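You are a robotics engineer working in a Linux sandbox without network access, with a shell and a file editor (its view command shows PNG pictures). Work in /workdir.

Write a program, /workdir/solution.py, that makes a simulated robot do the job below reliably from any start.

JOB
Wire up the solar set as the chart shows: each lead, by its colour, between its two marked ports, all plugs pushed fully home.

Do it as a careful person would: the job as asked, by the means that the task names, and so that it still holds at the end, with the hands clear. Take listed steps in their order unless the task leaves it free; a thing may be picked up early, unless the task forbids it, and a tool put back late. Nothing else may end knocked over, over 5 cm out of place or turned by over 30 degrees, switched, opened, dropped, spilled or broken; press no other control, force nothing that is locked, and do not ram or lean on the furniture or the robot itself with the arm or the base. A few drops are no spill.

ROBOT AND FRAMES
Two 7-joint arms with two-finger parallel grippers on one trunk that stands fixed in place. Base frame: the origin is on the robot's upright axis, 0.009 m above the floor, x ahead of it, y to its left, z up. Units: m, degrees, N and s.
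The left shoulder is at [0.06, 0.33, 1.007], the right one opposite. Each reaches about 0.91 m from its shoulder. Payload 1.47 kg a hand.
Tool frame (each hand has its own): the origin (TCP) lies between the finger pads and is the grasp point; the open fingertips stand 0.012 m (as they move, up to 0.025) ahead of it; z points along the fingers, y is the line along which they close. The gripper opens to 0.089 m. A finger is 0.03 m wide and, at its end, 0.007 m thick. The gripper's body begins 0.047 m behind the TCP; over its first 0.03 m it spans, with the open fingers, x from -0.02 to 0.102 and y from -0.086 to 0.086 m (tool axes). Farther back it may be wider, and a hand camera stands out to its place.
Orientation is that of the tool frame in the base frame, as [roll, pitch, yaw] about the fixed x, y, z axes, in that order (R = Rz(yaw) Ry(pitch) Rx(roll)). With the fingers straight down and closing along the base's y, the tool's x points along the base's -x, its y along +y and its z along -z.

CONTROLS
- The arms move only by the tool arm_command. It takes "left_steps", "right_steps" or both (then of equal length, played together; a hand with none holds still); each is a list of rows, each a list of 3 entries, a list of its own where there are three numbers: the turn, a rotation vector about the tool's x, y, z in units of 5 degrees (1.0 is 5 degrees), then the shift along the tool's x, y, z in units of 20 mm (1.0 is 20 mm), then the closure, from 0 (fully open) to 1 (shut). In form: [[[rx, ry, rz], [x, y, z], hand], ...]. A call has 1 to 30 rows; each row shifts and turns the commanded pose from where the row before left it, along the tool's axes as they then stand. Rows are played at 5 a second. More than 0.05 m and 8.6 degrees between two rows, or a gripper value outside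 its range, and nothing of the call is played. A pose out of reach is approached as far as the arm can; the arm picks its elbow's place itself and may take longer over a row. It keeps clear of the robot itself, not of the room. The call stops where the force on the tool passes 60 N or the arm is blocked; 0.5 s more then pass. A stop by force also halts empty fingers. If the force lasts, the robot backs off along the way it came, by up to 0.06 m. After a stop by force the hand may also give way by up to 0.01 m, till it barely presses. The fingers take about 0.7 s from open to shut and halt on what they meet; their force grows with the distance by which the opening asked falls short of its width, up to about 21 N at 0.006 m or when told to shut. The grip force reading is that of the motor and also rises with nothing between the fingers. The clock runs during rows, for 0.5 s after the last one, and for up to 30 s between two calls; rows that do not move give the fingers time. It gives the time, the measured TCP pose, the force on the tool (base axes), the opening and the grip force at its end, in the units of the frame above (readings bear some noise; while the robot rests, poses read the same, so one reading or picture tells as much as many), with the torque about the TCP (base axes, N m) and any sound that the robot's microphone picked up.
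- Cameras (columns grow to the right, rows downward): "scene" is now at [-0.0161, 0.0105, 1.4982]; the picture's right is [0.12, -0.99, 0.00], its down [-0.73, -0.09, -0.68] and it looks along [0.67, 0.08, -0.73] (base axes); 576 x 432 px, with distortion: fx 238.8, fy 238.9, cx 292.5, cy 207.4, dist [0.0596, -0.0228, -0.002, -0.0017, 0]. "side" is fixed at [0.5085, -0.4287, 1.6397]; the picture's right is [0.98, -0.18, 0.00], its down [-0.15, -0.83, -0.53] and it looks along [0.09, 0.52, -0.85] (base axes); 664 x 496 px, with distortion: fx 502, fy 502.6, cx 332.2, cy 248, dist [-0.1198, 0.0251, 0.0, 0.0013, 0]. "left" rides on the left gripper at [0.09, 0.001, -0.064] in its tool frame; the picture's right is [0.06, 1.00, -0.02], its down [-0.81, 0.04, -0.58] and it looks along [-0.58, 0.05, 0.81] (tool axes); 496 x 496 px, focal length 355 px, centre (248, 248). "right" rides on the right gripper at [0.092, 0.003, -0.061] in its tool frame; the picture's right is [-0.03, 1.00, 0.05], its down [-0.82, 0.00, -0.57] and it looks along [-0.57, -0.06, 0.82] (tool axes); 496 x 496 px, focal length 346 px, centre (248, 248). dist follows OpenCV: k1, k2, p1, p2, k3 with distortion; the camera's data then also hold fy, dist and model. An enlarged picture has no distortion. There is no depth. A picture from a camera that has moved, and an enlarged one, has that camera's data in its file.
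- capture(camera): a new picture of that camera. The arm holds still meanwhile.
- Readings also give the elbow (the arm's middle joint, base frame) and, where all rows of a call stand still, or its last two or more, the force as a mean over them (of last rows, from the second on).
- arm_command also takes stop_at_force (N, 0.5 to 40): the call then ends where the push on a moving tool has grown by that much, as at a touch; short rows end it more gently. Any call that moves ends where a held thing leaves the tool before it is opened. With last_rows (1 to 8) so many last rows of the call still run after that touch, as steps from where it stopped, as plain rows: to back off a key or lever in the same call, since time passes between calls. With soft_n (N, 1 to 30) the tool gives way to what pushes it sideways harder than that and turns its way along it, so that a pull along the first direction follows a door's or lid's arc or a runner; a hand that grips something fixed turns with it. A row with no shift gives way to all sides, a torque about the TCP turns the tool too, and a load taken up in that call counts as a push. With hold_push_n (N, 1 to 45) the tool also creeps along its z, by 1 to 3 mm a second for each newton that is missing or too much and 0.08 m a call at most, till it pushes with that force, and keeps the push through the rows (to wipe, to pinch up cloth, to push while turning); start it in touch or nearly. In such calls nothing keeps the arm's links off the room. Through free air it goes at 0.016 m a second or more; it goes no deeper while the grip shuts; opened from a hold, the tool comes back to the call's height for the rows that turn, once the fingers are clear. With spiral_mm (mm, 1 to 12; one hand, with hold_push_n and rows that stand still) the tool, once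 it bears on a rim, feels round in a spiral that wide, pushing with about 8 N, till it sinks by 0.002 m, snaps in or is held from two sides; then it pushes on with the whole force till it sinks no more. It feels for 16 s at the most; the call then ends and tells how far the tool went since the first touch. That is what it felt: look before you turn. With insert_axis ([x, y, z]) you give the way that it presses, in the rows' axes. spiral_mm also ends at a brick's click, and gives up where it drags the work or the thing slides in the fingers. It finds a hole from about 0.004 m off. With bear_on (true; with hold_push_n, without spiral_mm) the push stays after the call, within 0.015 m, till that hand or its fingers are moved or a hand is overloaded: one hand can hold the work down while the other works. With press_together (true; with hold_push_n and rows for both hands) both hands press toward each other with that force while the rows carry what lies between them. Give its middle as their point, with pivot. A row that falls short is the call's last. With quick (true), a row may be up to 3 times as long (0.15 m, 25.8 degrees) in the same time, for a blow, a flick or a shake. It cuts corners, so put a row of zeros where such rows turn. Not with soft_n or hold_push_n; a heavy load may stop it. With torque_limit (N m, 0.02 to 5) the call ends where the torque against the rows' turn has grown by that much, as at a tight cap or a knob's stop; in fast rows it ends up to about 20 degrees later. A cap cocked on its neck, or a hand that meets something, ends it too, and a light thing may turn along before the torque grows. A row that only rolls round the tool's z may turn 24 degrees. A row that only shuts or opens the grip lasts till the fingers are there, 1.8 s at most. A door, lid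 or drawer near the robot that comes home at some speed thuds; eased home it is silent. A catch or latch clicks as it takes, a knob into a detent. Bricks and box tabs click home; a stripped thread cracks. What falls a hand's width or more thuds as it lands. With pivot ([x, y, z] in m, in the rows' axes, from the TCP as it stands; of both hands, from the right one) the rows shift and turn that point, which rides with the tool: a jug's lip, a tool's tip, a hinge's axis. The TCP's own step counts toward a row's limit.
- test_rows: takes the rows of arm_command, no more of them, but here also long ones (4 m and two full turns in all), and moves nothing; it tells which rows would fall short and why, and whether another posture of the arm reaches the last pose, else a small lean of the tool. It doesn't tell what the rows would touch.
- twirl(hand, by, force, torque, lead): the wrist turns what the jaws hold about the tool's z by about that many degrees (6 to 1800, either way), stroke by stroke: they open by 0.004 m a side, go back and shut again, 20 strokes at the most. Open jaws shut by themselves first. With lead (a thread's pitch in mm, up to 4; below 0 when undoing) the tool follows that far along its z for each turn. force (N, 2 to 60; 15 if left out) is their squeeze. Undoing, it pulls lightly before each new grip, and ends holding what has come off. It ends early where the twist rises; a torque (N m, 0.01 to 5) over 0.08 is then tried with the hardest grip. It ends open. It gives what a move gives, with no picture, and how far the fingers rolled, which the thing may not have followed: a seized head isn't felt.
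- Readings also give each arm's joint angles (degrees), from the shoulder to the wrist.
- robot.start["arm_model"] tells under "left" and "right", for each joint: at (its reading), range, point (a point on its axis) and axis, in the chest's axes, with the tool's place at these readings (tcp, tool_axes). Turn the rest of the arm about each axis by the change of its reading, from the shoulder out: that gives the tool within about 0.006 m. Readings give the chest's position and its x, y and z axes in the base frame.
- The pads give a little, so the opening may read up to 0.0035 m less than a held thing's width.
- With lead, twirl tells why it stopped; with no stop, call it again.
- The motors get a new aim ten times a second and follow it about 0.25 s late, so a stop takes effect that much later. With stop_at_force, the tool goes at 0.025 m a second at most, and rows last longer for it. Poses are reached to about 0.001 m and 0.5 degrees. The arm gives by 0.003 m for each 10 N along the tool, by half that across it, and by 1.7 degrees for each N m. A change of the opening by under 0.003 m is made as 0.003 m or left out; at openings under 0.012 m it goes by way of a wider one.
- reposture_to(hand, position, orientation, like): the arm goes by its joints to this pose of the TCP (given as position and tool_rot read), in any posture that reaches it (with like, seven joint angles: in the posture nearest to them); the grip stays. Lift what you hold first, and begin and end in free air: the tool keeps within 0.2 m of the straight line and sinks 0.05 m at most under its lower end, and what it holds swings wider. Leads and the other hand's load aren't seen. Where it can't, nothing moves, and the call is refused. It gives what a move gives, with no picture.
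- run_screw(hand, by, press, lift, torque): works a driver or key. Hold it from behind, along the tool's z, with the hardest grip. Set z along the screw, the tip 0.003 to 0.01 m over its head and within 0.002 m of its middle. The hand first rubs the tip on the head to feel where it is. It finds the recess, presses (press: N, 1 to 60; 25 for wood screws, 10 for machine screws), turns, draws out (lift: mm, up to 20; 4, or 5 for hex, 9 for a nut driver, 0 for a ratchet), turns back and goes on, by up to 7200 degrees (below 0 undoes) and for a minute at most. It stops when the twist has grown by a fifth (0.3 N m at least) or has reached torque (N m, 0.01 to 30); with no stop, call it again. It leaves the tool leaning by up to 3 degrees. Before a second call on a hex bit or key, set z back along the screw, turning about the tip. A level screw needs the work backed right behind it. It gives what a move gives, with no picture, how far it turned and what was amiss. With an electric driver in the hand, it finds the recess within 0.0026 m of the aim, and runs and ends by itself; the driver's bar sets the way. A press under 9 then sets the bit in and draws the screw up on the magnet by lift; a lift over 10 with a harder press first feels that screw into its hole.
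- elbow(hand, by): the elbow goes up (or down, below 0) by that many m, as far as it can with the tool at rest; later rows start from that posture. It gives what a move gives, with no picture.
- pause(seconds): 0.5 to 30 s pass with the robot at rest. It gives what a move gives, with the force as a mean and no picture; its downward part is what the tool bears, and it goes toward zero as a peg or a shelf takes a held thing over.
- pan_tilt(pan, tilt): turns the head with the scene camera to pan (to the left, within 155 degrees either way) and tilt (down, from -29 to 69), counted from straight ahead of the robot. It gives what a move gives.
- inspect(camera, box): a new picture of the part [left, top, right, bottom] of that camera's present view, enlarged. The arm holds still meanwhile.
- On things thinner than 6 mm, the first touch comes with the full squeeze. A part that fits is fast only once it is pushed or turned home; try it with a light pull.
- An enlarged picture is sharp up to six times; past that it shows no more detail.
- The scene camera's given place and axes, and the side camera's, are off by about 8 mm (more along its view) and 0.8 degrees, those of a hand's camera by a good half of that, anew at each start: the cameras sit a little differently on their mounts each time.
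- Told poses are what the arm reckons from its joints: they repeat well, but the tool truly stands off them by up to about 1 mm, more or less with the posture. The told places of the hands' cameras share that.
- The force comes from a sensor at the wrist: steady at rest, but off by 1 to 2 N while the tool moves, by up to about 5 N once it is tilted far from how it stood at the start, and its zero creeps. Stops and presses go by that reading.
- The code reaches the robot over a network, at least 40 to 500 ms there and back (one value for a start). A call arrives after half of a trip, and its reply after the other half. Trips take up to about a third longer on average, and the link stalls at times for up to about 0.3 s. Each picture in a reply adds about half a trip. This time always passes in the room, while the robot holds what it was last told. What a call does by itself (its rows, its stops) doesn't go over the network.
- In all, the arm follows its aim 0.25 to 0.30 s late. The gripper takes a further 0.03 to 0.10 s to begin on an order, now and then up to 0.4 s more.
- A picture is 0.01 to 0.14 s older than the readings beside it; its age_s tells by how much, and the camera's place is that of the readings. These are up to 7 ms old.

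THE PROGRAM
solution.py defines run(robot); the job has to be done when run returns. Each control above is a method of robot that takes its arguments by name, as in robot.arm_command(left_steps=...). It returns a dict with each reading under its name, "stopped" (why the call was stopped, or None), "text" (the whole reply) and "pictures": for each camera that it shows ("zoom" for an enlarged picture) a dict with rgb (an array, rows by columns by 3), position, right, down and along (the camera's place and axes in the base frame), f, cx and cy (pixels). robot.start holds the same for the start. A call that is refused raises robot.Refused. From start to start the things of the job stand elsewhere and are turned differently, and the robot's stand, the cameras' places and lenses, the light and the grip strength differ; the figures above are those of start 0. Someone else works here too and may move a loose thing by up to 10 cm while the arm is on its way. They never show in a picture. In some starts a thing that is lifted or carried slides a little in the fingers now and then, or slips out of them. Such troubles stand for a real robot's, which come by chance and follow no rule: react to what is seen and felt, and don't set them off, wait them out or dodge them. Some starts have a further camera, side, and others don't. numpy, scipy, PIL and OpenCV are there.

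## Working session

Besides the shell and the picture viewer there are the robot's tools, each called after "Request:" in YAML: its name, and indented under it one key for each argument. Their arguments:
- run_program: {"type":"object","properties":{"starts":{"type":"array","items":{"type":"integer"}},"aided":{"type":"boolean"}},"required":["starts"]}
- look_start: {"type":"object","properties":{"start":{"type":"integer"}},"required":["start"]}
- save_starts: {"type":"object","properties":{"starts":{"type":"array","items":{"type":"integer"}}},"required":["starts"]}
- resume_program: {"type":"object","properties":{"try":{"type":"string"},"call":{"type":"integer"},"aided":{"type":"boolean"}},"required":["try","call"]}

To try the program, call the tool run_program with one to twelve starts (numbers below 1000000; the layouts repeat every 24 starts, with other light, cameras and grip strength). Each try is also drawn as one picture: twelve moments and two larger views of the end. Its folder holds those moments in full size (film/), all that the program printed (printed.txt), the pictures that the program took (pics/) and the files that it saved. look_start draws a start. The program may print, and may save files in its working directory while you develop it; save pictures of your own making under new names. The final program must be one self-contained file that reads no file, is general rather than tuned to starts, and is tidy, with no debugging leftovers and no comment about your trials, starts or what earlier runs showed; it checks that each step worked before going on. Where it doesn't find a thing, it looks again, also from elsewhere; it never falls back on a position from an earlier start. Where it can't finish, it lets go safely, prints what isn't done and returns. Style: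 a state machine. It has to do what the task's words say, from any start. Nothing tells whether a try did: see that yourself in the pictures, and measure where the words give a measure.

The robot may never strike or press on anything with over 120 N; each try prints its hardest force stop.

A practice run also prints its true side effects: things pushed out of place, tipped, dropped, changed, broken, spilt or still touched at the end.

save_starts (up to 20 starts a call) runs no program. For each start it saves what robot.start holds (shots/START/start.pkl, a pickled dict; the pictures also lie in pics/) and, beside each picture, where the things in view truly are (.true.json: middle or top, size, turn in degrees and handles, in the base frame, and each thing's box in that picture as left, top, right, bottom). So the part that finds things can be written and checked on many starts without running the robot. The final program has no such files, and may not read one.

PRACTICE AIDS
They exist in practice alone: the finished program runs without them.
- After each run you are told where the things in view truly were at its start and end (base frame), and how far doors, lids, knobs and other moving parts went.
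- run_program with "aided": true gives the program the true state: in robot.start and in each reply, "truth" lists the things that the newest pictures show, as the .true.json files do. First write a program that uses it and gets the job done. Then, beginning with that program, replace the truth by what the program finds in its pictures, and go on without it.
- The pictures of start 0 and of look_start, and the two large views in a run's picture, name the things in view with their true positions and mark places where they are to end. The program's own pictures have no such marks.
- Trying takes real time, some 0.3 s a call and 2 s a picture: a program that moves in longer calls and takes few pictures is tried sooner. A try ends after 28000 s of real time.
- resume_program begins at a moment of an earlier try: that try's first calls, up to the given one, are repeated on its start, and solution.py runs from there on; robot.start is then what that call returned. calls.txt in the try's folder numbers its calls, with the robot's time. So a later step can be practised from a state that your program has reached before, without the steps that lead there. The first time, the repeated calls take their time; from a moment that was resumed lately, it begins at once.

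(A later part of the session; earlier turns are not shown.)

```bash
cd /workdir && for r in 74 81; do echo == $r; grep -E "adjust|aside|not sighted|drop sight|take_plug|SETBACK the .* did not go" runs/043_start$r/log.txt | grep -A1 -E "adjust right|right'\)" | grep -v "^--" | cut -c1-150; done | awk '!/take_plug/ || 1' | head -90
```

```text
== 74
[53] adjust right [ 1.2  1.   5.8  0.  -7.1 -2.5] miss 0.37 0.66 POWER [ 0.7826 -0.1177  0.7682]
[103] adjust left [-2.5  4.5 -9.   4.4  1.3 -3.1] miss 0.17 0.53 POWER [0.7357 0.0858 0.7731]
[759] >> take_plug ('CABIN FAN POWER', 'right')
[792] aside round 0.26 -2.62 0.0005
[937] >> take_plug ('CABIN FAN POWER', 'right')
[966] aside round -0.12 -3.38 -0.6371
== 81
[56] adjust right [ 1.2  4.  -0.2 19.8  2.3  6.4] miss 0.64 1.96 POWER [ 0.7242 -0.1104  0.7688]
[63] drop sighting [0.0348 0.0981 2.2447 0.4965 0.7011 0.6553 0.587  0.3067 0.752  0.5504 0.7194 0.6939]
[63] adjust right [ 0.9  4.6 -0.1 21.6  3.4  3. ] miss 0.48 0.85 POWER [ 0.7257 -0.3195  0.7705]
[110] adjust left [ 3.5  0.4  2.3 -8.1  4.2 -5.4] miss 0.13 0.34 FAN [0.7253 0.0869 0.7741]
[268] adjust right [ 0.9  4.6 -0.1 21.5  3.3  3.5] miss 0.42 0.85 USB [ 0.725  -0.0082  0.767 ]
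[268] >> take_plug ('HOUSE BATTERY USB', 'right')
[308] adjust left [ 3.4  0.4  2.3 -8.1  4.5 -5.7] miss 0.13 0.39 BATTERY [0.7228 0.2344 0.7741]
[875] >> take_plug ('WEATHER RADIO POWER', 'right')
[932] >> take_plug ('WEATHER RADIO POWER', 'right')
[965] aside usb_c -0.04 -8.86 1.5804
[1109] adjust right [ 0.9  4.6 -0.1 21.6  3.4  3. ] miss 0.39 0.85 POWER [ 0.7245 -0.2101  0.7666]
[1109] >> take_plug ('CAMP LANTERN POWER', 'right')
[1138] aside round 0.24 -1.48 0.1854
[1290] >> take_plug ('CAMP LANTERN POWER', 'right')
[1320] aside round 0.14 -1.66 1.0134
[1430] adjust right [ 3.3  5.1 -0.6 25.3 -5.2  3.1] miss 0.74 1.57 POWER [ 0.7266 -0.2104  0.7678]
[1430] >> take_plug ('CAMP LANTERN POWER', 'right')
[1454] aside round 0.16 -2.16 -0.2637
[1611] adjust right [ 0.2  0.9 -7.6  6.7 13.1 -3.5] miss 0.63 1.27 POWER [ 0.7234 -0.321   0.7756]
[1618] adjust right [ 0.2  0.9 -7.6  6.4 12.9 -3. ] miss 0.56 1.29 POWER [ 0.7236 -0.2116  0.7737]
[1618] >> take_plug ('CAMP LANTERN POWER', 'right')
[1641] aside round 0.5 0.16 -0.1128
[1674] >> take_plug ('CABIN FAN POWER', 'right')
[1706] aside round -0.22 -0.26 0.0373
```

```bash
cd /workdir && sed -n '/^def sight_port/,$p' src/32_ports.py; grep -n "^def \|^[A-Z_]* =" src/32_ports.py
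```

```text
def sight_port(view, port, guess, heading, doubt):
    """The pixel of the port's middle in a close view, sought within `doubt` of a guess, or None."""
    right = -leftward(heading)
    sheet = Sheet(guess, right, -UP, 2 * doubt + 24 * MM, 3 * doubt + 16 * MM, 0.3 * MM)
    image, seen = sheet.draw([view])
    light = cv2.GaussianBlur(np.log(image.mean(-1) + 12), (0, 0), 1.5)
    detail = np.abs(light - cv2.GaussianBlur(light, (0, 0), 4))
    around = np.vstack([opening_outline(port.kind, margin * MM, 32) for margin in range(3, 9)]) @ [right, -UP]
    found = []
    for value, col, row in peaks(opening_score(image, sheet.step, port.kind) * seen, 41, 0.08, 6):
        point = sheet.point(col, row)
        clutter = sheet.read(detail, point + around).mean()   # tells a letter O from an opening
        DBG.cands.append((port.label, value, clutter, *((point - guess) @ np.array([right, UP]).T)))  # DBG
        if clutter < 0.015 + 0.02 * value:
            marked = likeness(marking_over([view], point, heading)[0], port.label) - 0.5 if doubt > 0.015 else 0
            found.append((min(value, 0.5) + 2 * marked - 5 * clutter, point))
    value, point = max(found, key=lambda item: item[0], default=(0, None))
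    if value < 0.05:
        return None
    close = Sheet(point, right, -UP, *(2 * np.array(OPENINGS[port.kind]) + 6 * MM), 0.08 * MM)
    image, seen = close.draw([view])
    if not seen.all():
        return None
    slopes = np.gradient(cv2.GaussianBlur(image.mean(-1), (0, 0), 2))
    symmetry = -sum(fftconvolve(slope, slope) for slope in slopes)
    row, col = np.unravel_index(symmetry.argmax(), symmetry.shape)
    return view.project(close.point(col / 2, row / 2))


def sight_miss(view, pixel, point, fix):
    """By how many metres a camera with this fix sees the point beside the pixel."""
    view.correct(fix)
    return (view.project(point) - pixel) / view.focal * np.linalg.norm(point - view.origin)


def adjust_camera(sightings):
    """The fix of a hand's camera and the ports' places that best explain all (port, view, pixel)."""
    ports = list(dict.fromkeys(port for port, _, _ in sightings))
    guesses = np.array([port.point for port in ports])

    def misfit(values):
        shifts = values[6:].reshape(-1, 3)
        misses = [sight_miss(view, pixel, (guesses + shifts)[ports.index(port)], values[:6]) / (0.2 * MM)
                  for port, view, pixel in sightings]
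        return np.concatenate([*misses, values[:6] / HAND_CAMERA_DOUBT, shifts.ravel() / 0.05])

    rough = least_squares(misfit, np.zeros(6 + guesses.size), x_scale=MM, max_nfev=8)
    fit = least_squares(misfit, rough.x, x_scale=MM, loss='soft_l1', f_scale=2, max_nfev=20)
    misses = np.linalg.norm(misfit(fit.x)[:2 * len(sightings)].reshape(-1, 2), axis=1) * 0.2 * MM
    return fit.x[:6], dict(zip(ports, guesses + fit.x[6:].reshape(-1, 3))), misses


# ---------------------------------------------------------------- reading the chart

def chart_boxes(view):
    """Corners (clockwise from top left) of the chart's framed boxes, in rows of two."""
    light = cv2.resize(view.rgb.mean(-1).astype(np.float32), None, fx=2, fy=2, interpolation=cv2.INTER_CUBIC)
    light = cv2.GaussianBlur(light, (0, 0), 1.0)
    paper = cv2.blur(cv2.morphologyEx(light, cv2.MORPH_CLOSE, disc(7)), (9, 9))
    for share in (0.85, 0.9, 0.8, 0.93):
        boxes = []
        count, labels, stats, _ = cv2.connectedComponentsWithStats(np.uint8(light > share * paper), connectivity=4)
        for label in range(1, count):
            if 0.003 < stats[label, cv2.CC_STAT_AREA] / light.size < 0.05:
                points = np.argwhere(labels == label)[:, ::-1].astype(np.float32)
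                hull = cv2.convexHull(points)
                corners = points[[np.argmax(points @ way) for way in ((-1, -1), (1, -1), (1, 1), (-1, 1))]]
                width, height = np.linalg.norm(corners[[1, 3]] - corners[0], axis=1)
                if cv2.contourArea(corners) > 0.88 * cv2.contourArea(hull) and 2 * height < width < 5 * height:
                    boxes.append(corners / 2 - 0.25)
        if len(boxes) == 2 * len(COLOURS):
            boxes.sort(key=lambda box: box[:, 0].mean())
            return list(zip(*(sorted(column, key=lambda box: box[:, 1].mean())
                              for column in (boxes[:len(COLOURS)], boxes[len(COLOURS):]))))
    raise Setback('the chart was not made out')


def chart_ink(view, corners):
    """The ink inside four corners of the chart, redrawn upright."""
    warp = cv2.getPerspectiveTransform(np.float32(corners), np.float32([[0, 0], [239, 0], [239, 79], [0, 79]]))
    light = cv2.warpPerspective(view.rgb.max(-1).astype(np.float32), warp, (240, 80), flags=cv2.INTER_CUBIC)
    return np.clip(1 - light / np.percentile(light, 75), 0, 1)


def read_chart(view, ports):
    """Gives each port the colour of the lead that the chart shows for it."""
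    port_fits, colour_fits = [], []
    for left, right in chart_boxes(view):
        for box in (left, right):
            ink = chart_ink(view, box)[4:-2, 3:-3]
            split = 24 + int(np.argmin(ink[24:40].sum(1)))
            port_fits.append([likeness(ink[:split], port.device) + likeness(ink[split:], port.label) for port in ports])
        lift = (left[1] - left[2]) * 0.1
        ink = chart_ink(view, np.array([left[1], right[0], right[3], left[2]]) + lift)[:, 36:-36]
        split = 38 + int(np.argmin(ink[38:56].sum(1)))
        colour_fits.append([likeness(ink[:split], colour.upper()) for colour in COLOURS])
    port_fits, colour_fits = np.array(port_fits), np.array(colour_fits)
    boxes, named = linear_sum_assignment(port_fits, maximize=True)
    rows, colours = linear_sum_assignment(colour_fits, maximize=True)
    DBG.log('chart', named, colours, (port_fits[boxes, named]).round(2), (port_fits[boxes, named] - np.sort(port_fits, 1)[:, -2]).round(2), colour_fits[rows, colours].round(2), np.sort(colour_fits, 1)[:, -2].round(2))  # DBG
    if port_fits[boxes, named].min() < 0.6 or colour_fits[rows, colours].min() < 0.4:
        raise Setback('the chart was not legible')
    for box, index in zip(boxes, named):
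        ports[index].colour = COLOURS[colours[box // 2]]

3:OPENINGS = {'round': (3.0 * MM, 3.0 * MM), 'usb_a': (6.4 * MM, 2.6 * MM), 'usb_c': (4.6 * MM, 1.6 * MM)}
5:PORTS = [('SOLAR PANEL', 'OUT', 'round'), ('CHARGE CONTROLLER', 'SOLAR', 'round'),
10:COLOURS = ('yellow', 'red', 'blue', 'green', 'black')
11:HAND_CAMERA_DOUBT = np.array([4 * MM, 4 * MM, 7 * MM, 0.008, 0.008, 0.008])
36:def word_pattern(ink):
47:def likeness(ink, word):
54:def opening_outline(kind, margin, count=16):
63:def opening_score(image, step, kind):
78:def find_openings(views, middle, heading, height):
87:def line_of_openings(openings, eye, height):
100:def fit_row(points):
110:def face_likeness(colour, device):
123:def marking_over(views, point, heading):
132:def name_ports(views, middle, heading):
157:def sight_port(view, port, guess, heading, doubt):
186:def sight_miss(view, pixel, point, fix):
192:def adjust_camera(sightings):
211:def chart_boxes(view):
234:def chart_ink(view, corners):
241:def read_chart(view, ports):
```

```bash
cd /workdir && ls && wc -l src/* && cat build.sh && cat src/10*
```

```text
at.py
build.sh
dev.py
ed.py
exp
forces.sh
mont.py
pics
pics.py
rep.sh
resume.sh
runs
seg.sh
shots
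solution.py
src
src_032
src_037
src_043
start0
story.py
tale.py
v
zooms.py
   209 src/10_geometry.py
   292 src/20_robot.py
    40 src/30_row.py
   261 src/32_ports.py
   229 src/40_leads.py
   359 src/50_bench.py
   227 src/60_grips.py
   763 src/70_machine.py
   118 src/dbg.py
  2498 total
cd /workdir; cat src/10*.py src/dbg.py src/[2-7]*.py > solution.py; python3 -c "import solution" 2>&1 | tail -5
"""Wires up the solar set: reads the chart, finds the ports, then plugs in each lead."""
import contextlib
import functools
import itertools
import re
from dataclasses import dataclass, field

import cv2
import numpy as np
from PIL import Image, ImageDraw, ImageFont
from scipy import ndimage
from scipy.optimize import least_squares, linear_sum_assignment, minimize
from scipy.signal import fftconvolve
from scipy.sparse import csgraph
from scipy.spatial.transform import Rotation

UP = np.array([0.0, 0.0, 1.0])
MM = 0.001


class Setback(Exception):
    """A step did not work; the state machine recovers and tries another way."""


# ---------------------------------------------------------------- geometry

def unit(v):
    return np.asarray(v, float) / np.linalg.norm(v)


def ahead(heading):
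    """The level unit vector of a heading in degrees."""
    a = np.radians(heading)
    return np.array([np.cos(a), np.sin(a), 0.0])


def leftward(heading):
    return ahead(heading + 90)


def heading_of(v):
    return float(np.degrees(np.arctan2(v[1], v[0])))


def wrap(angle):
    return (angle + 180) % 360 - 180


def at_height(point, z):
    return np.array([point[0], point[1], z])


def level_distance(a, b):
    return float(np.hypot(a[0] - b[0], a[1] - b[1]))


def tool_axes(heading, tilt, roll=0.0):
    """Tool axes with the fingers leaning from straight down toward the heading, camera on top."""
    lean = Rotation.from_euler('ZXY', [heading, roll, -tilt], degrees=True).as_matrix()
    return lean @ np.diag([1.0, -1.0, -1.0])


def turn_between(a, b):
    """The rotation vector in degrees, in the axes a, that turns the axes a into the axes b."""
    return Rotation.from_matrix(a.T @ b).as_rotvec(degrees=True)


def floats(values):
    return [float(v) for v in values]


def meeting_point(rays):
    """The point nearest to all rays, each given as (origin, unit direction)."""
    across = [np.eye(3) - np.outer(d, d) for _, d in rays]
    return np.linalg.solve(sum(across), sum(m @ o for m, (o, _) in zip(across, rays)))


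class View:
    """A picture with its camera. `fix` is a shift and turn of the camera in its own axes."""

    def __init__(self, picture, fix=None):
        self.rgb = np.asarray(picture['rgb'])
        self.told_origin = np.asarray(picture['position'], float)
        told = np.array([picture['right'], picture['down'], picture['along']], float).T
        self.told_axes = Rotation.from_matrix(told).as_matrix()
        self.focal = np.array([picture['f'], picture.get('fy', picture['f'])], float)
        self.centre = np.array([picture['cx'], picture['cy']], float) - 0.5
        self.dist = np.asarray(picture['dist'], float) if picture.get('dist') is not None else None
        self.size = np.array(self.rgb.shape[1::-1])
        self.correct(np.zeros(6) if fix is None else fix)

    def correct(self, fix):
        self.origin = self.told_origin + self.told_axes @ fix[:3]
        self.axes = self.told_axes @ Rotation.from_rotvec(fix[3:]).as_matrix()
        return self

    def project(self, points):
        c = (np.asarray(points, float) - self.origin) @ self.axes
        depth = np.maximum(c[..., 2], 1e-4)
        x, y = c[..., 0] / depth, c[..., 1] / depth
        if self.dist is not None:
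            k1, k2, p1, p2, k3 = self.dist
            r = np.minimum(x * x + y * y, 3.0)
            gain = 1 + k1 * r + k2 * r ** 2 + k3 * r ** 3
            x, y = (x * gain + 2 * p1 * x * y + p2 * (r + 2 * x * x),
                    y * gain + 2 * p2 * x * y + p1 * (r + 2 * y * y))
        return np.stack([x, y], -1) * self.focal + self.centre

    def ray(self, pixel):
        xy = (np.asarray(pixel, float) - self.centre) / self.focal
        if self.dist is not None:
            xy = cv2.undistortPoints(xy.reshape(1, 1, 2), np.eye(3), self.dist).ravel()
        return self.origin, unit(self.axes @ np.append(xy, 1.0))

    def on_plane(self, pixel, point, normal=UP):
        origin, direction = self.ray(pixel)
        return origin + direction * ((point - origin) @ normal) / (direction @ normal)

    def shows(self, points, margin=0):
        pixels = self.project(points)
        return bool(np.all(pixels >= margin) and np.all(pixels <= self.size - 1 - margin))

    def sample(self, points):
        """The colours at a grid of points, and which of them lie inside the picture."""
        pixels = self.project(points).astype(np.float32)
        row, col = pixels.shape[0] // 2, pixels.shape[1] // 2
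        stride = min(np.linalg.norm(pixels[row, col] - pixels[row, col - 1]),
                     np.linalg.norm(pixels[row, col] - pixels[row - 1, col]))
        source = self.rgb.astype(np.float32)
        if 1.3 < stride < 20:
            source = cv2.GaussianBlur(source, (0, 0), 0.4 * float(stride))
        colours = cv2.remap(source, pixels, None, cv2.INTER_LINEAR, borderMode=cv2.BORDER_REPLICATE)
        return colours, np.all((pixels >= 0) & (pixels <= self.size - 1), -1)


class Sheet:
    """A flat grid of points in the room, onto which pictures are redrawn true to scale."""

    def __init__(self, middle, right, down, width, height, step):
        self.right, self.down, self.step = right, down, step
        self.shape = (int(height / step) | 1, int(width / step) | 1)
        self.corner = middle - (right * (self.shape[1] // 2) + down * (self.shape[0] // 2)) * step
        rows, cols = np.indices(self.shape)
        self.points = self.point(cols[..., None], rows[..., None])

    def point(self, col, row):
        return self.corner + (self.right * col + self.down * row) * self.step

    def cell(self, points):
        """Column and row of points."""
        offset = (np.asarray(points) - self.corner) / self.step
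        return np.stack([offset @ self.right, offset @ self.down], -1)

    def read(self, layer, points, outside=0.0):
        """The values of a layer drawn on this sheet at some points."""
        cells = self.cell(np.atleast_2d(points))
        return ndimage.map_coordinates(layer, [cells[..., 1], cells[..., 0]], np.float32,
                                       order=1, cval=outside)

    def stroke(self, points, width):
        """A layer with a line of that width through the points."""
        return cv2.polylines(np.zeros(self.shape, np.float32), [np.int32(np.round(self.cell(points)))], False, 1.0,
                             int(round(width / self.step)))

    def draw(self, views):
        """A mosaic of the views, and where any of them shows the sheet."""
        total = np.zeros(self.shape + (3,), np.float32)
        weights = np.zeros(self.shape, np.float32)
        for view in views:
            colours, inside = view.sample(self.points)
            pixels = view.project(self.points)
            border = np.minimum(pixels, view.size - 1 - pixels).min(-1)
            weight = (inside * (np.clip(border, 0, 30) + 0.1)).astype(np.float32)
            total += colours * weight[..., None]
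            weights += weight
        seen = weights > 0
        image = total / np.maximum(weights, 1e-6)[..., None]
        if seen.any():
            image[~seen] = np.median(image[seen], 0)
        return image, seen


def disc(radius):
    size = 2 * int(round(radius)) + 1
    return cv2.getStructuringElement(cv2.MORPH_ELLIPSE, (size, size))


def opened(mask, radius):
    return cv2.morphologyEx(mask.astype(np.uint8), cv2.MORPH_OPEN, disc(radius)) > 0


def closed(mask, radius):
    return cv2.morphologyEx(mask.astype(np.uint8), cv2.MORPH_CLOSE, disc(radius)) > 0


def grown(mask, radius):
    return cv2.dilate(mask.astype(np.uint8), disc(radius)) > 0


def peaks(score, spacing, floor, count):
    """The highest local maxima of a score map as (value, column, row)."""
    rows, cols = np.nonzero((score == ndimage.maximum_filter(score, spacing)) & (score > floor))
    return sorted(zip(score[rows, cols], cols, rows), reverse=True)[:count]


def hue_and_saturation(rgb, white):
    hsv = cv2.cvtColor(((rgb + 2.0) / (white + 2.0)).astype(np.float32), cv2.COLOR_RGB2HSV)
    return hsv[..., 0], hsv[..., 1]
```

```bash
cd /workdir && cat src/dbg.py && cat src/20* 
```

```text
NO_EDGE = False


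class DBG:
    t = 0
    verbose = False
    n = 0
    cands = []

    @staticmethod
    def log(*a):
        with np.printoptions(precision=4, suppress=True, linewidth=200, legacy='1.25'):
            import builtins
            with open('log.txt', 'a') as f:
                builtins.print('[%.0f]' % DBG.t, *[round(float(x), 4) if isinstance(x, (float, np.floating)) else x for x in a], file=f)

    @staticmethod
    def reply(arm, reply):
        DBG.t = reply['t']
        arm.joints = reply[arm.name + '_joint angles']
        arm.elbow = reply[arm.name + '_elbow']
        extra = [l for l in reply['text'].splitlines() if not l.startswith(('t:', 'left_', 'right_', 'chest', 'head pan', 'left joints', 'right joints')) and 'as much as was asked' not in l]
        extra = [l for l in extra if 'first touch' not in l and 'sank and bears' not in l and l != 'heard: snap' and ' so far' not in l]
        if extra or DBG.verbose:
            DBG.log('MSG', arm.name, extra, arm.position, arm.force, arm.width)

    @staticmethod
    def begin(port, gap, p0=None):
        DBG.gap = gap
        DBG.p0 = p0
        with open('steps.txt', 'a') as f:
            f.write('\n[%.0f] %s %s:' % (DBG.t, port.device.split()[1][:3] + port.label[:3], port.kind[-1]))

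    @staticmethod
    def step(arm, d, f0, give):
        if DBG.p0 is None: DBG.p0 = arm.position
        o = (arm.position - DBG.p0) * 1000
        with open('steps.txt', 'a') as f:
            f.write(' %.1f/%.0fN(%.1f,%.1f|%.0f,%.0f)%s' % (DBG.gap(arm.position) * 1000, (f0 - arm.force) @ d, o @ np.cross(UP, d), o[2], (f0 - arm.force) @ np.cross(UP, d), (f0 - arm.force)[2], '*' * arm.heard_snap()))
        with open('give.txt', 'a') as f:
            f.write(' '.join('%.5f' % v for v in (arm.name == 'left', *d, *(f0 - arm.force), *give, *arm.position, *arm.angles)) + '\n')

    @staticmethod
    def wrist(gap, arm):
        if gap < 0.06: DBG.log('WRIST', gap, np.degrees(arm.angles).round())

    @staticmethod
    def save(name, img):
        DBG.n += 1
        img = np.clip(img, 0, 255).astype(np.uint8)
        cv2.imwrite('d%03d_%s.jpg' % (DBG.n, name), img[..., ::-1] if img.ndim == 3 else img)

    @staticmethod
    def dump(name, obj):
        import pickle
        pickle.dump(obj, open(name + '.pkl', 'wb'))


    @staticmethod
    def truth(w):
        if 'truth' not in w.bench.robot.start: return []
        t = w.bench.robot.capture(camera=w.errand.arm.name if w.errand else 'scene')['truth']
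        return t if isinstance(t, list) else t['things']

    @staticmethod
    def mark(tv, plugs):
        im = np.clip(tv.image / np.median(tv.image, (0, 1)) * 150, 0, 255).astype(np.uint8).copy()
        im[cv2.morphologyEx((np.max(list(tv.layers.values()), 0) > 0.6).astype(np.uint8), cv2.MORPH_GRADIENT, np.ones((2, 2))) > 0] = 255
        for p in plugs:
            cv2.arrowedLine(im, np.int32(tv.sheet.cell(p.point(-p.length / 2))), np.int32(tv.sheet.cell(p.point(p.length / 2))), (255, 0, 255), 1)
        return im

    @staticmethod
    def survey(w):
        DBG.save('survey', DBG.mark(w.view, sum(w.loose.values(), [])))
        DBG.log('pic', DBG.n)

    @staticmethod
    def snapshot(w):
        import pickle
        class P(pickle.Pickler):
            def persistent_id(self, o):
                if o is w.bench.robot: return 'robot'
                if isinstance(o, type) and o.__module__ == DBG.__module__: return 'cls ' + o.__name__
                if isinstance(o, np.ndarray) and o.size > 20000: return 'none'
        with open('snap_%04d.pkl' % DBG.t, 'wb') as f: P(f).dump((w, DBG.t))

    @staticmethod
    def restore(robot, path):
        import pickle
        class U(pickle.Unpickler):
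            def persistent_load(self, k):
                return robot if k == 'robot' else None if k == 'none' else globals()[k[4:]]
        w = Wiring.__new__(Wiring)
        old, DBG.t = U(open(path, 'rb')).load()
        return old

    @staticmethod
    def near(w, view, plugs):
        DBG.save('near', DBG.mark(view, plugs))

    @staticmethod
    def inhand(w, tag):
        e = w.errand; arm = e.arm
        sh = arm.position + arm.axes @ e.shoulder
        if tag == 'left': sh = e.port.as_seen_by[arm]
        T = [t for t in DBG.truth(w) if t['name'] == e.port.colour + ' plug']
        if T:
            t = min(T, key=lambda t: np.linalg.norm(t['centre'] - sh))
            h = heading_of(arm.axes[:, 2]); d = np.array(t['centre']) - sh
            DBG.log('TRUE', tag, np.array([d @ ahead(h), d @ leftward(h), d[2]]).round(4) * 1000, 'yaw %.0f' % wrap(t['yaw'] + 90 - h), 'tilt', t['tilt'], t['size'] if tag == 'shut' else '')

    @staticmethod
    def end(w):
        import time
        DBG.log('END', [p.attempts for p in w.bench.ports], [int(p.home) for p in w.bench.ports], time.process_time())
        DBG.dump('ports', dict(heading=w.bench.heading, ports=[(str(p), p.colour, p.point, p.filled) for p in w.bench.ports]))

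# ---------------------------------------------------------------- the robot

FULL_OPENING = 0.089
SIDEWAYS_GIVE = 0.3 * MM                # of the arm, for each newton
HEEL = np.array([-0.015, 0.0, 0.025])   # lower corner of the nearly shut pads, in tool axes
TOE = np.array([0.015, 0.0, 0.025])     # their corner on the camera's side


@functools.lru_cache(64)
def hand_outline(opening):
    """Points on the outside of the fingers, gripper, camera and wrist, in tool axes."""
    pad, knuckle = opening / 2, 0.054 + 0.36 * opening
    fingers = [(-0.015, 0.015, pad + 0.007, 0.025), (-0.015, 0.015, pad + 0.015, 0.014),
               (-0.015, 0.015, pad + 0.017, -0.01), (-0.016, 0.016, pad + 0.034, -0.036),
               (-0.02, 0.02, knuckle, -0.047), (-0.02, 0.02, knuckle, -0.065), (-0.03, 0.03, 0.054, -0.085)]
    sections = fingers + [np.mean(pair, 0) for pair in zip(fingers, fingers[1:])]
    sections += [(0.07, 0.102, 0.025, -0.065), (-0.055, 0.115, 0.028, -0.085), (-0.06, 0.09, 0.028, -0.12)]
    sections += [(-0.04, 0.04, 0.045, z) for z in (-0.12, -0.16, -0.2, -0.25, -0.3)]
    return np.array([(x, y, z) for low, high, half, z in sections
                     for x in np.linspace(low, high, 4 if z > -0.06 else 2)
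                     for y in np.linspace(-half, half, 7 if z > -0.06 else 3)])


class Camera:
    def __init__(self, robot, name):
        self.robot, self.name = robot, name
        self.fix = np.zeros(6)
        self.whole = View(robot.start['pictures'][name])

    def capture(self):
        self.whole = View(self.robot.capture(camera=self.name)['pictures'][self.name], self.fix)
        return self.whole

    def present(self):
        """The camera as it stands now, for aiming."""
        return self.whole.correct(self.fix)

    def enlarge(self, points):
        """An enlarged view that holds the given points as far as the camera sees them."""
        whole = self.present()
        pixels = np.clip(whole.project(points), 0, whole.size)
        share = np.clip(np.max(np.ptp(pixels, axis=0) / whole.size), 1 / 6, 0.98)
        span = np.ceil(whole.size * share)
        corner = np.clip(np.round((pixels.min(0) + pixels.max(0) - span) / 2), 0, whole.size - span)
        reply = self.robot.inspect(camera=self.name, box=[int(v) for v in (*corner, *(corner + span))])
        return View(reply['pictures']['zoom'], self.fix)

    def enlarge_about(self, point, radius):
        right = self.present().axes[:, 0] * radius
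        return self.enlarge([point - right, point + right])


class HandCamera(Camera):
    def __init__(self, robot, arm):
        super().__init__(robot, arm.name)
        self.arm = arm
        self.mount_origin = arm.axes.T @ (self.whole.told_origin - arm.position)
        self.mount_axes = arm.axes.T @ self.whole.told_axes

    def present(self):
        self.whole.told_origin = self.arm.position + self.arm.axes @ self.mount_origin
        self.whole.told_axes = self.arm.axes @ self.mount_axes
        return self.whole.correct(self.fix)

    def enlarge(self, points):
        if not self.arm.steady:
            self.arm.rest()
        return super().enlarge(points)

    def stand_for(self, point, axes, distance, right=0.0, down=0.0):
        """The TCP's place from which the point shows that many degrees right of and below the middle."""
        sight = unit([np.tan(np.radians(right)), np.tan(np.radians(down)), 1.0])
        return point - axes @ (self.mount_origin + self.mount_axes @ sight * distance)


class Kinematics:
    def __init__(self, start, name):
        model = start['arm_model'][name]
        chest, chest_axes = np.array(start['chest position']), np.array(start['chest axes'])
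        self.readings = np.radians(model['at'])
        self.low, self.high = np.radians(model['range']).T
        self.points = np.array(model['point']) @ chest_axes + chest
        self.hinges = np.array([unit(axis) for axis in np.array(model['axis']) @ chest_axes])
        self.crosses = [np.cross(np.eye(3), hinge) for hinge in self.hinges]
        self.tcp = np.array(model['tcp']) @ chest_axes + chest
        self.axes = chest_axes.T @ np.array(model['tool_axes']).T
        self.shoulder = self.points[0]
        elbow, wrist = self.points[3], self.points[5]
        self.length = np.linalg.norm(elbow - self.shoulder) + np.linalg.norm(wrist - elbow)
        to_wrist = self.axes.T @ (wrist - self.tcp)
        self.hand_length, self.wrist_offset = -to_wrist[2], np.hypot(*to_wrist[:2])

    def forward(self, angles):
        """TCP, tool axes, and each joint's point and axis, for angles in radians."""
        turn, shift, points, hinges = np.eye(3), np.zeros(3), [], []
        for point, hinge, cross, angle in zip(self.points, self.hinges, self.crosses, angles - self.readings):
            points.append(turn @ point + shift)
            hinges.append(turn @ hinge)
            step = np.eye(3) + np.sin(angle) * cross + (1 - np.cos(angle)) * cross @ cross
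            shift = shift + turn @ (point - step @ point)
            turn = turn @ step
        return turn @ self.tcp + shift, turn @ self.axes, np.array(points), np.array(hinges)

    def elbow_up_angles(self, position, axes):
        """Joint angles in degrees that reach a pose with the elbow up, or None."""
        swing = np.radians(heading_of(position - axes[:, 2] * self.hand_length - self.shoulder))
        angles = np.array([swing * np.sign(self.hinges[0][2]), 0.0, 0.0, 1.7, 0.0, 1.0, 0.0])
        for _ in range(80):
            tcp, tool, points, hinges = self.forward(angles)
            error = np.append(position - tcp, 0.3 * Rotation.from_matrix(axes @ tool.T).as_rotvec())
            if np.linalg.norm(error) < 5e-4:
                return np.degrees(angles)
            jacobian = np.vstack([np.cross(hinges, tcp - points).T, 0.3 * hinges.T])
            step = jacobian.T @ np.linalg.solve(jacobian @ jacobian.T + 1e-4 * np.eye(6), error)
            angles = np.clip(angles + step * min(1, 0.3 / np.abs(step).max()), self.low + 0.05, self.high - 0.05)
        return None

    def spare_reach(self, position, axes):
        """How much farther the arm could stretch at this pose; below zero it is out of reach."""
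        to_wrist = position - axes[:, 2] * self.hand_length - self.shoulder
        along = to_wrist @ axes[:, 2]
        across = np.sqrt(max(to_wrist @ to_wrist - along ** 2, 0.0))
        return self.length - np.hypot(along, across - self.wrist_offset)

    def comfort(self, position, axes):
        """How far a pose is from being out of reach or too close to the robot; below zero it won't do."""
        wrist = position - axes[:, 2] * self.hand_length
        return min(self.spare_reach(position, axes), np.linalg.norm(wrist - self.shoulder) - 0.17,
                   level_distance(wrist, self.shoulder) - 0.15, level_distance(wrist, np.zeros(3)) - 0.24)


class Arm:
    """One arm: keeps the commanded pose and turns wanted poses into rows."""

    def __init__(self, robot, name):
        self.robot, self.name = robot, name
        self.side = 1 if name == 'left' else -1
        self.kinematics = Kinematics(robot.start, name)
        self.heard = []
        self.heard_pop = False      # whether a plug has ever come out of its port while this arm moved
        self.take(robot.start)
        self.aim, self.aim_axes = self.position, self.axes
        self.closure = float(np.clip(1 - self.width / FULL_OPENING, 0, 1))
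        self.camera = HandCamera(robot, self)
        self.parked = False

    def take(self, reply):
        self.position = np.array(reply[self.name + '_position'], float)
        self.axes = Rotation.from_euler('xyz', reply[self.name + '_tool_rot'], degrees=True).as_matrix()
        self.force = np.array(reply[self.name + '_force'], float)
        self.width = reply[self.name + '_width']
        self.angles = np.radians(reply[self.name + '_joint angles'])
        self.stopped = reply.get('stopped') or ('the arm leant' if 'leant on' in reply['text'] else None)
        self.fell_short = 'out of reach' in reply['text']
        self.steady = False
        self.heard += [line for line in reply['text'].splitlines() if line.startswith('heard')]
        self.heard_pop |= 'pop' in ' '.join(self.heard)
        DBG.reply(self, reply)  # DBG

    def heard_snap(self):
        """Whether a plug has snapped home, and none has popped out since."""
        sounds = re.findall('snap|click|pop', ' '.join(self.heard))
        return bool(sounds) and sounds[-1] != 'pop'

    def wrist_at(self, position, axes):
        """About where the wrist's joint comes to be at a pose, if the arm keeps its posture."""
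        joints = self.kinematics.forward(self.angles)[2]
        aside = np.cross(self.axes[:, 2], np.cross(joints[5] - joints[6], self.axes[:, 2]))
        aside = unit(np.cross(axes[:, 2], np.cross(aside, axes[:, 2])))
        return position - axes[:, 2] * self.kinematics.hand_length + aside * self.kinematics.wrist_offset

    def rows(self, poses, stride, twist):
        """Rows along straight lines through the poses, and the pose at the end of each row."""
        rows, ends = [], []
        position, axes = self.aim, self.aim_axes
        for goal, goal_axes in poses:
            turn = turn_between(axes, goal_axes)
            count = int(np.ceil(max(np.linalg.norm(goal - position) / stride, np.linalg.norm(turn) / twist, 0.1)))
            shift = (goal - position) / count
            for _ in range(count):
                rows.append([floats(turn / count / 5), floats(axes.T @ shift / 0.02), self.closure])
                position = position + shift
                axes = axes @ Rotation.from_rotvec(turn / count, degrees=True).as_matrix()
                ends.append((position, axes))
        return rows, ends

    def can_follow(self, poses):
        rows = next(rows for scale in itertools.count(1)
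                    for rows in self.rows(poses, 0.04 * scale, 8 * scale)[:1] if len(rows) <= 30)
        try:
            reply = self.robot.test_rows(**{self.name + '_steps': rows})
        except self.robot.Refused:
            return False
        if 'fall short' in reply['text']: DBG.log('test_rows', reply['text'])  # DBG
        return 'fall short' not in reply['text']

    def follow(self, poses, stride=0.04, twist=8.0, **options):
        """Moves through the poses; tells whether it got to the end without a stop."""
        self.parked = False
        rows, ends = self.rows(poses, stride, twist)
        for first in range(0, len(rows), 30):
            way = [(self.aim, self.aim_axes)] + ends[first:first + 30]
            self.take(self.robot.arm_command(**{self.name + '_steps': rows[first:first + 30]}, **options))
            if self.stopped and (options.get('stop_at_force', 99) > 3.5 or 'limit' in self.stopped): DBG.log('STOP', options, self.position, self.force, self.stopped[:70])  # DBG
            if 'the measured one' in (self.stopped or '') or (
                    self.fell_short and np.linalg.norm(way[-1][0] - self.position) > 3 * MM):
                self.aim, self.aim_axes = self.position, self.axes
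                return False
            if self.stopped:
                self.aim, self.aim_axes = self.nearest_on(way)
                return False
            self.aim, self.aim_axes = way[-1]
        return True

    def nearest_on(self, way):
        """Where a stop has left the commanded pose: on the way, as far along as the tool got."""
        best = (4 * MM, self.position, self.axes)
        for (start, start_axes), (end, end_axes) in zip(way, way[1:]):
            turn = turn_between(start_axes, end_axes)
            line = np.append(end - start, turn * MM)
            here = np.append(self.position - start, turn_between(start_axes, self.axes) * MM)
            share = np.clip(here @ line / max(line @ line, 1e-12), 0, 1)
            miss = np.linalg.norm(here - share * line)
            if miss < best[0]:
                best = (miss, start + share * (end - start),
                        start_axes @ Rotation.from_rotvec(turn * share, degrees=True).as_matrix())
        return best[1:]

    def move(self, position, axes=None, **options):
        return self.follow([(position, self.aim_axes if axes is None else axes)], **options)

    def settle(self, position, tolerance=0.4 * MM):
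        """Trims away what the last move has left between the tool and a position close by."""
        for _ in range(3):
            error = position - self.position
            if not tolerance < np.linalg.norm(error) < 0.01:
                break
            self.move(self.aim + error)

    def push(self, direction, enough):
        """Presses in a direction, step by step, until something snaps or `enough(force, gain)`, and eases off again.

        The arm also gives way sideways under the push; each step makes up for that, so that the force stays straight
        and a plug can find its socket. Gives the place that the tool got to."""
        unloaded, slack, axes = self.force, self.aim - self.position, self.axes
        start = last = self.position
        sideways = np.eye(3) - np.outer(direction, direction)
        self.heard.clear()
        going = self.move(self.aim + direction * 4.5 * MM, stride=1.5 * MM)
        for _ in range(20):
            load, give, snapped = unloaded - self.force, self.aim - self.position - slack, self.heard_snap()
            force = load @ direction
            DBG.step(self, direction, unloaded, give)  # DBG
            if not going or enough(force, (self.position - last) @ direction):
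                break
            last = self.position
            step = 3 * MM if 18 < force < 30 and not snapped else 2 * MM
            relief = -SIDEWAYS_GIVE * sideways @ load
            forecast = (sideways @ give + relief) * step / max(give @ direction, 2.5 * MM)
            drift = sideways @ (self.position - start)
            going = self.move(self.aim + direction * step + (relief + 0.8 * forecast) * (force > 2) - 0.4 * drift,
                              self.aim_axes @ self.axes.T @ axes, stride=1.6 * MM)
            if snapped:
                break
        reached = self.position
        DBG.log('push', self.force - unloaded, self.heard)  # DBG
        self.move(reached + direction * 0.5 * MM, axes, stride=3 * MM)
        return reached

    def set_opening(self, width):
        self.closure = float(np.clip(1 - width / FULL_OPENING, 0, 1))
        self.move(self.aim)

    def rest(self):
        self.take(self.robot.pause(seconds=0.5))
        self.steady = True

    def reposture(self, position, axes):
        angles = self.kinematics.elbow_up_angles(position, axes)
        if angles is None:
            return False
        try:
            self.take(self.robot.reposture_to(
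                hand=self.name, position=floats(position), like=floats(angles),
                orientation=floats(Rotation.from_matrix(axes).as_euler('xyz', degrees=True))))
        except self.robot.Refused:
            return False
        self.parked = False
        self.aim, self.aim_axes = (self.position, self.axes) if self.stopped else (position, axes)
        return not self.stopped
```

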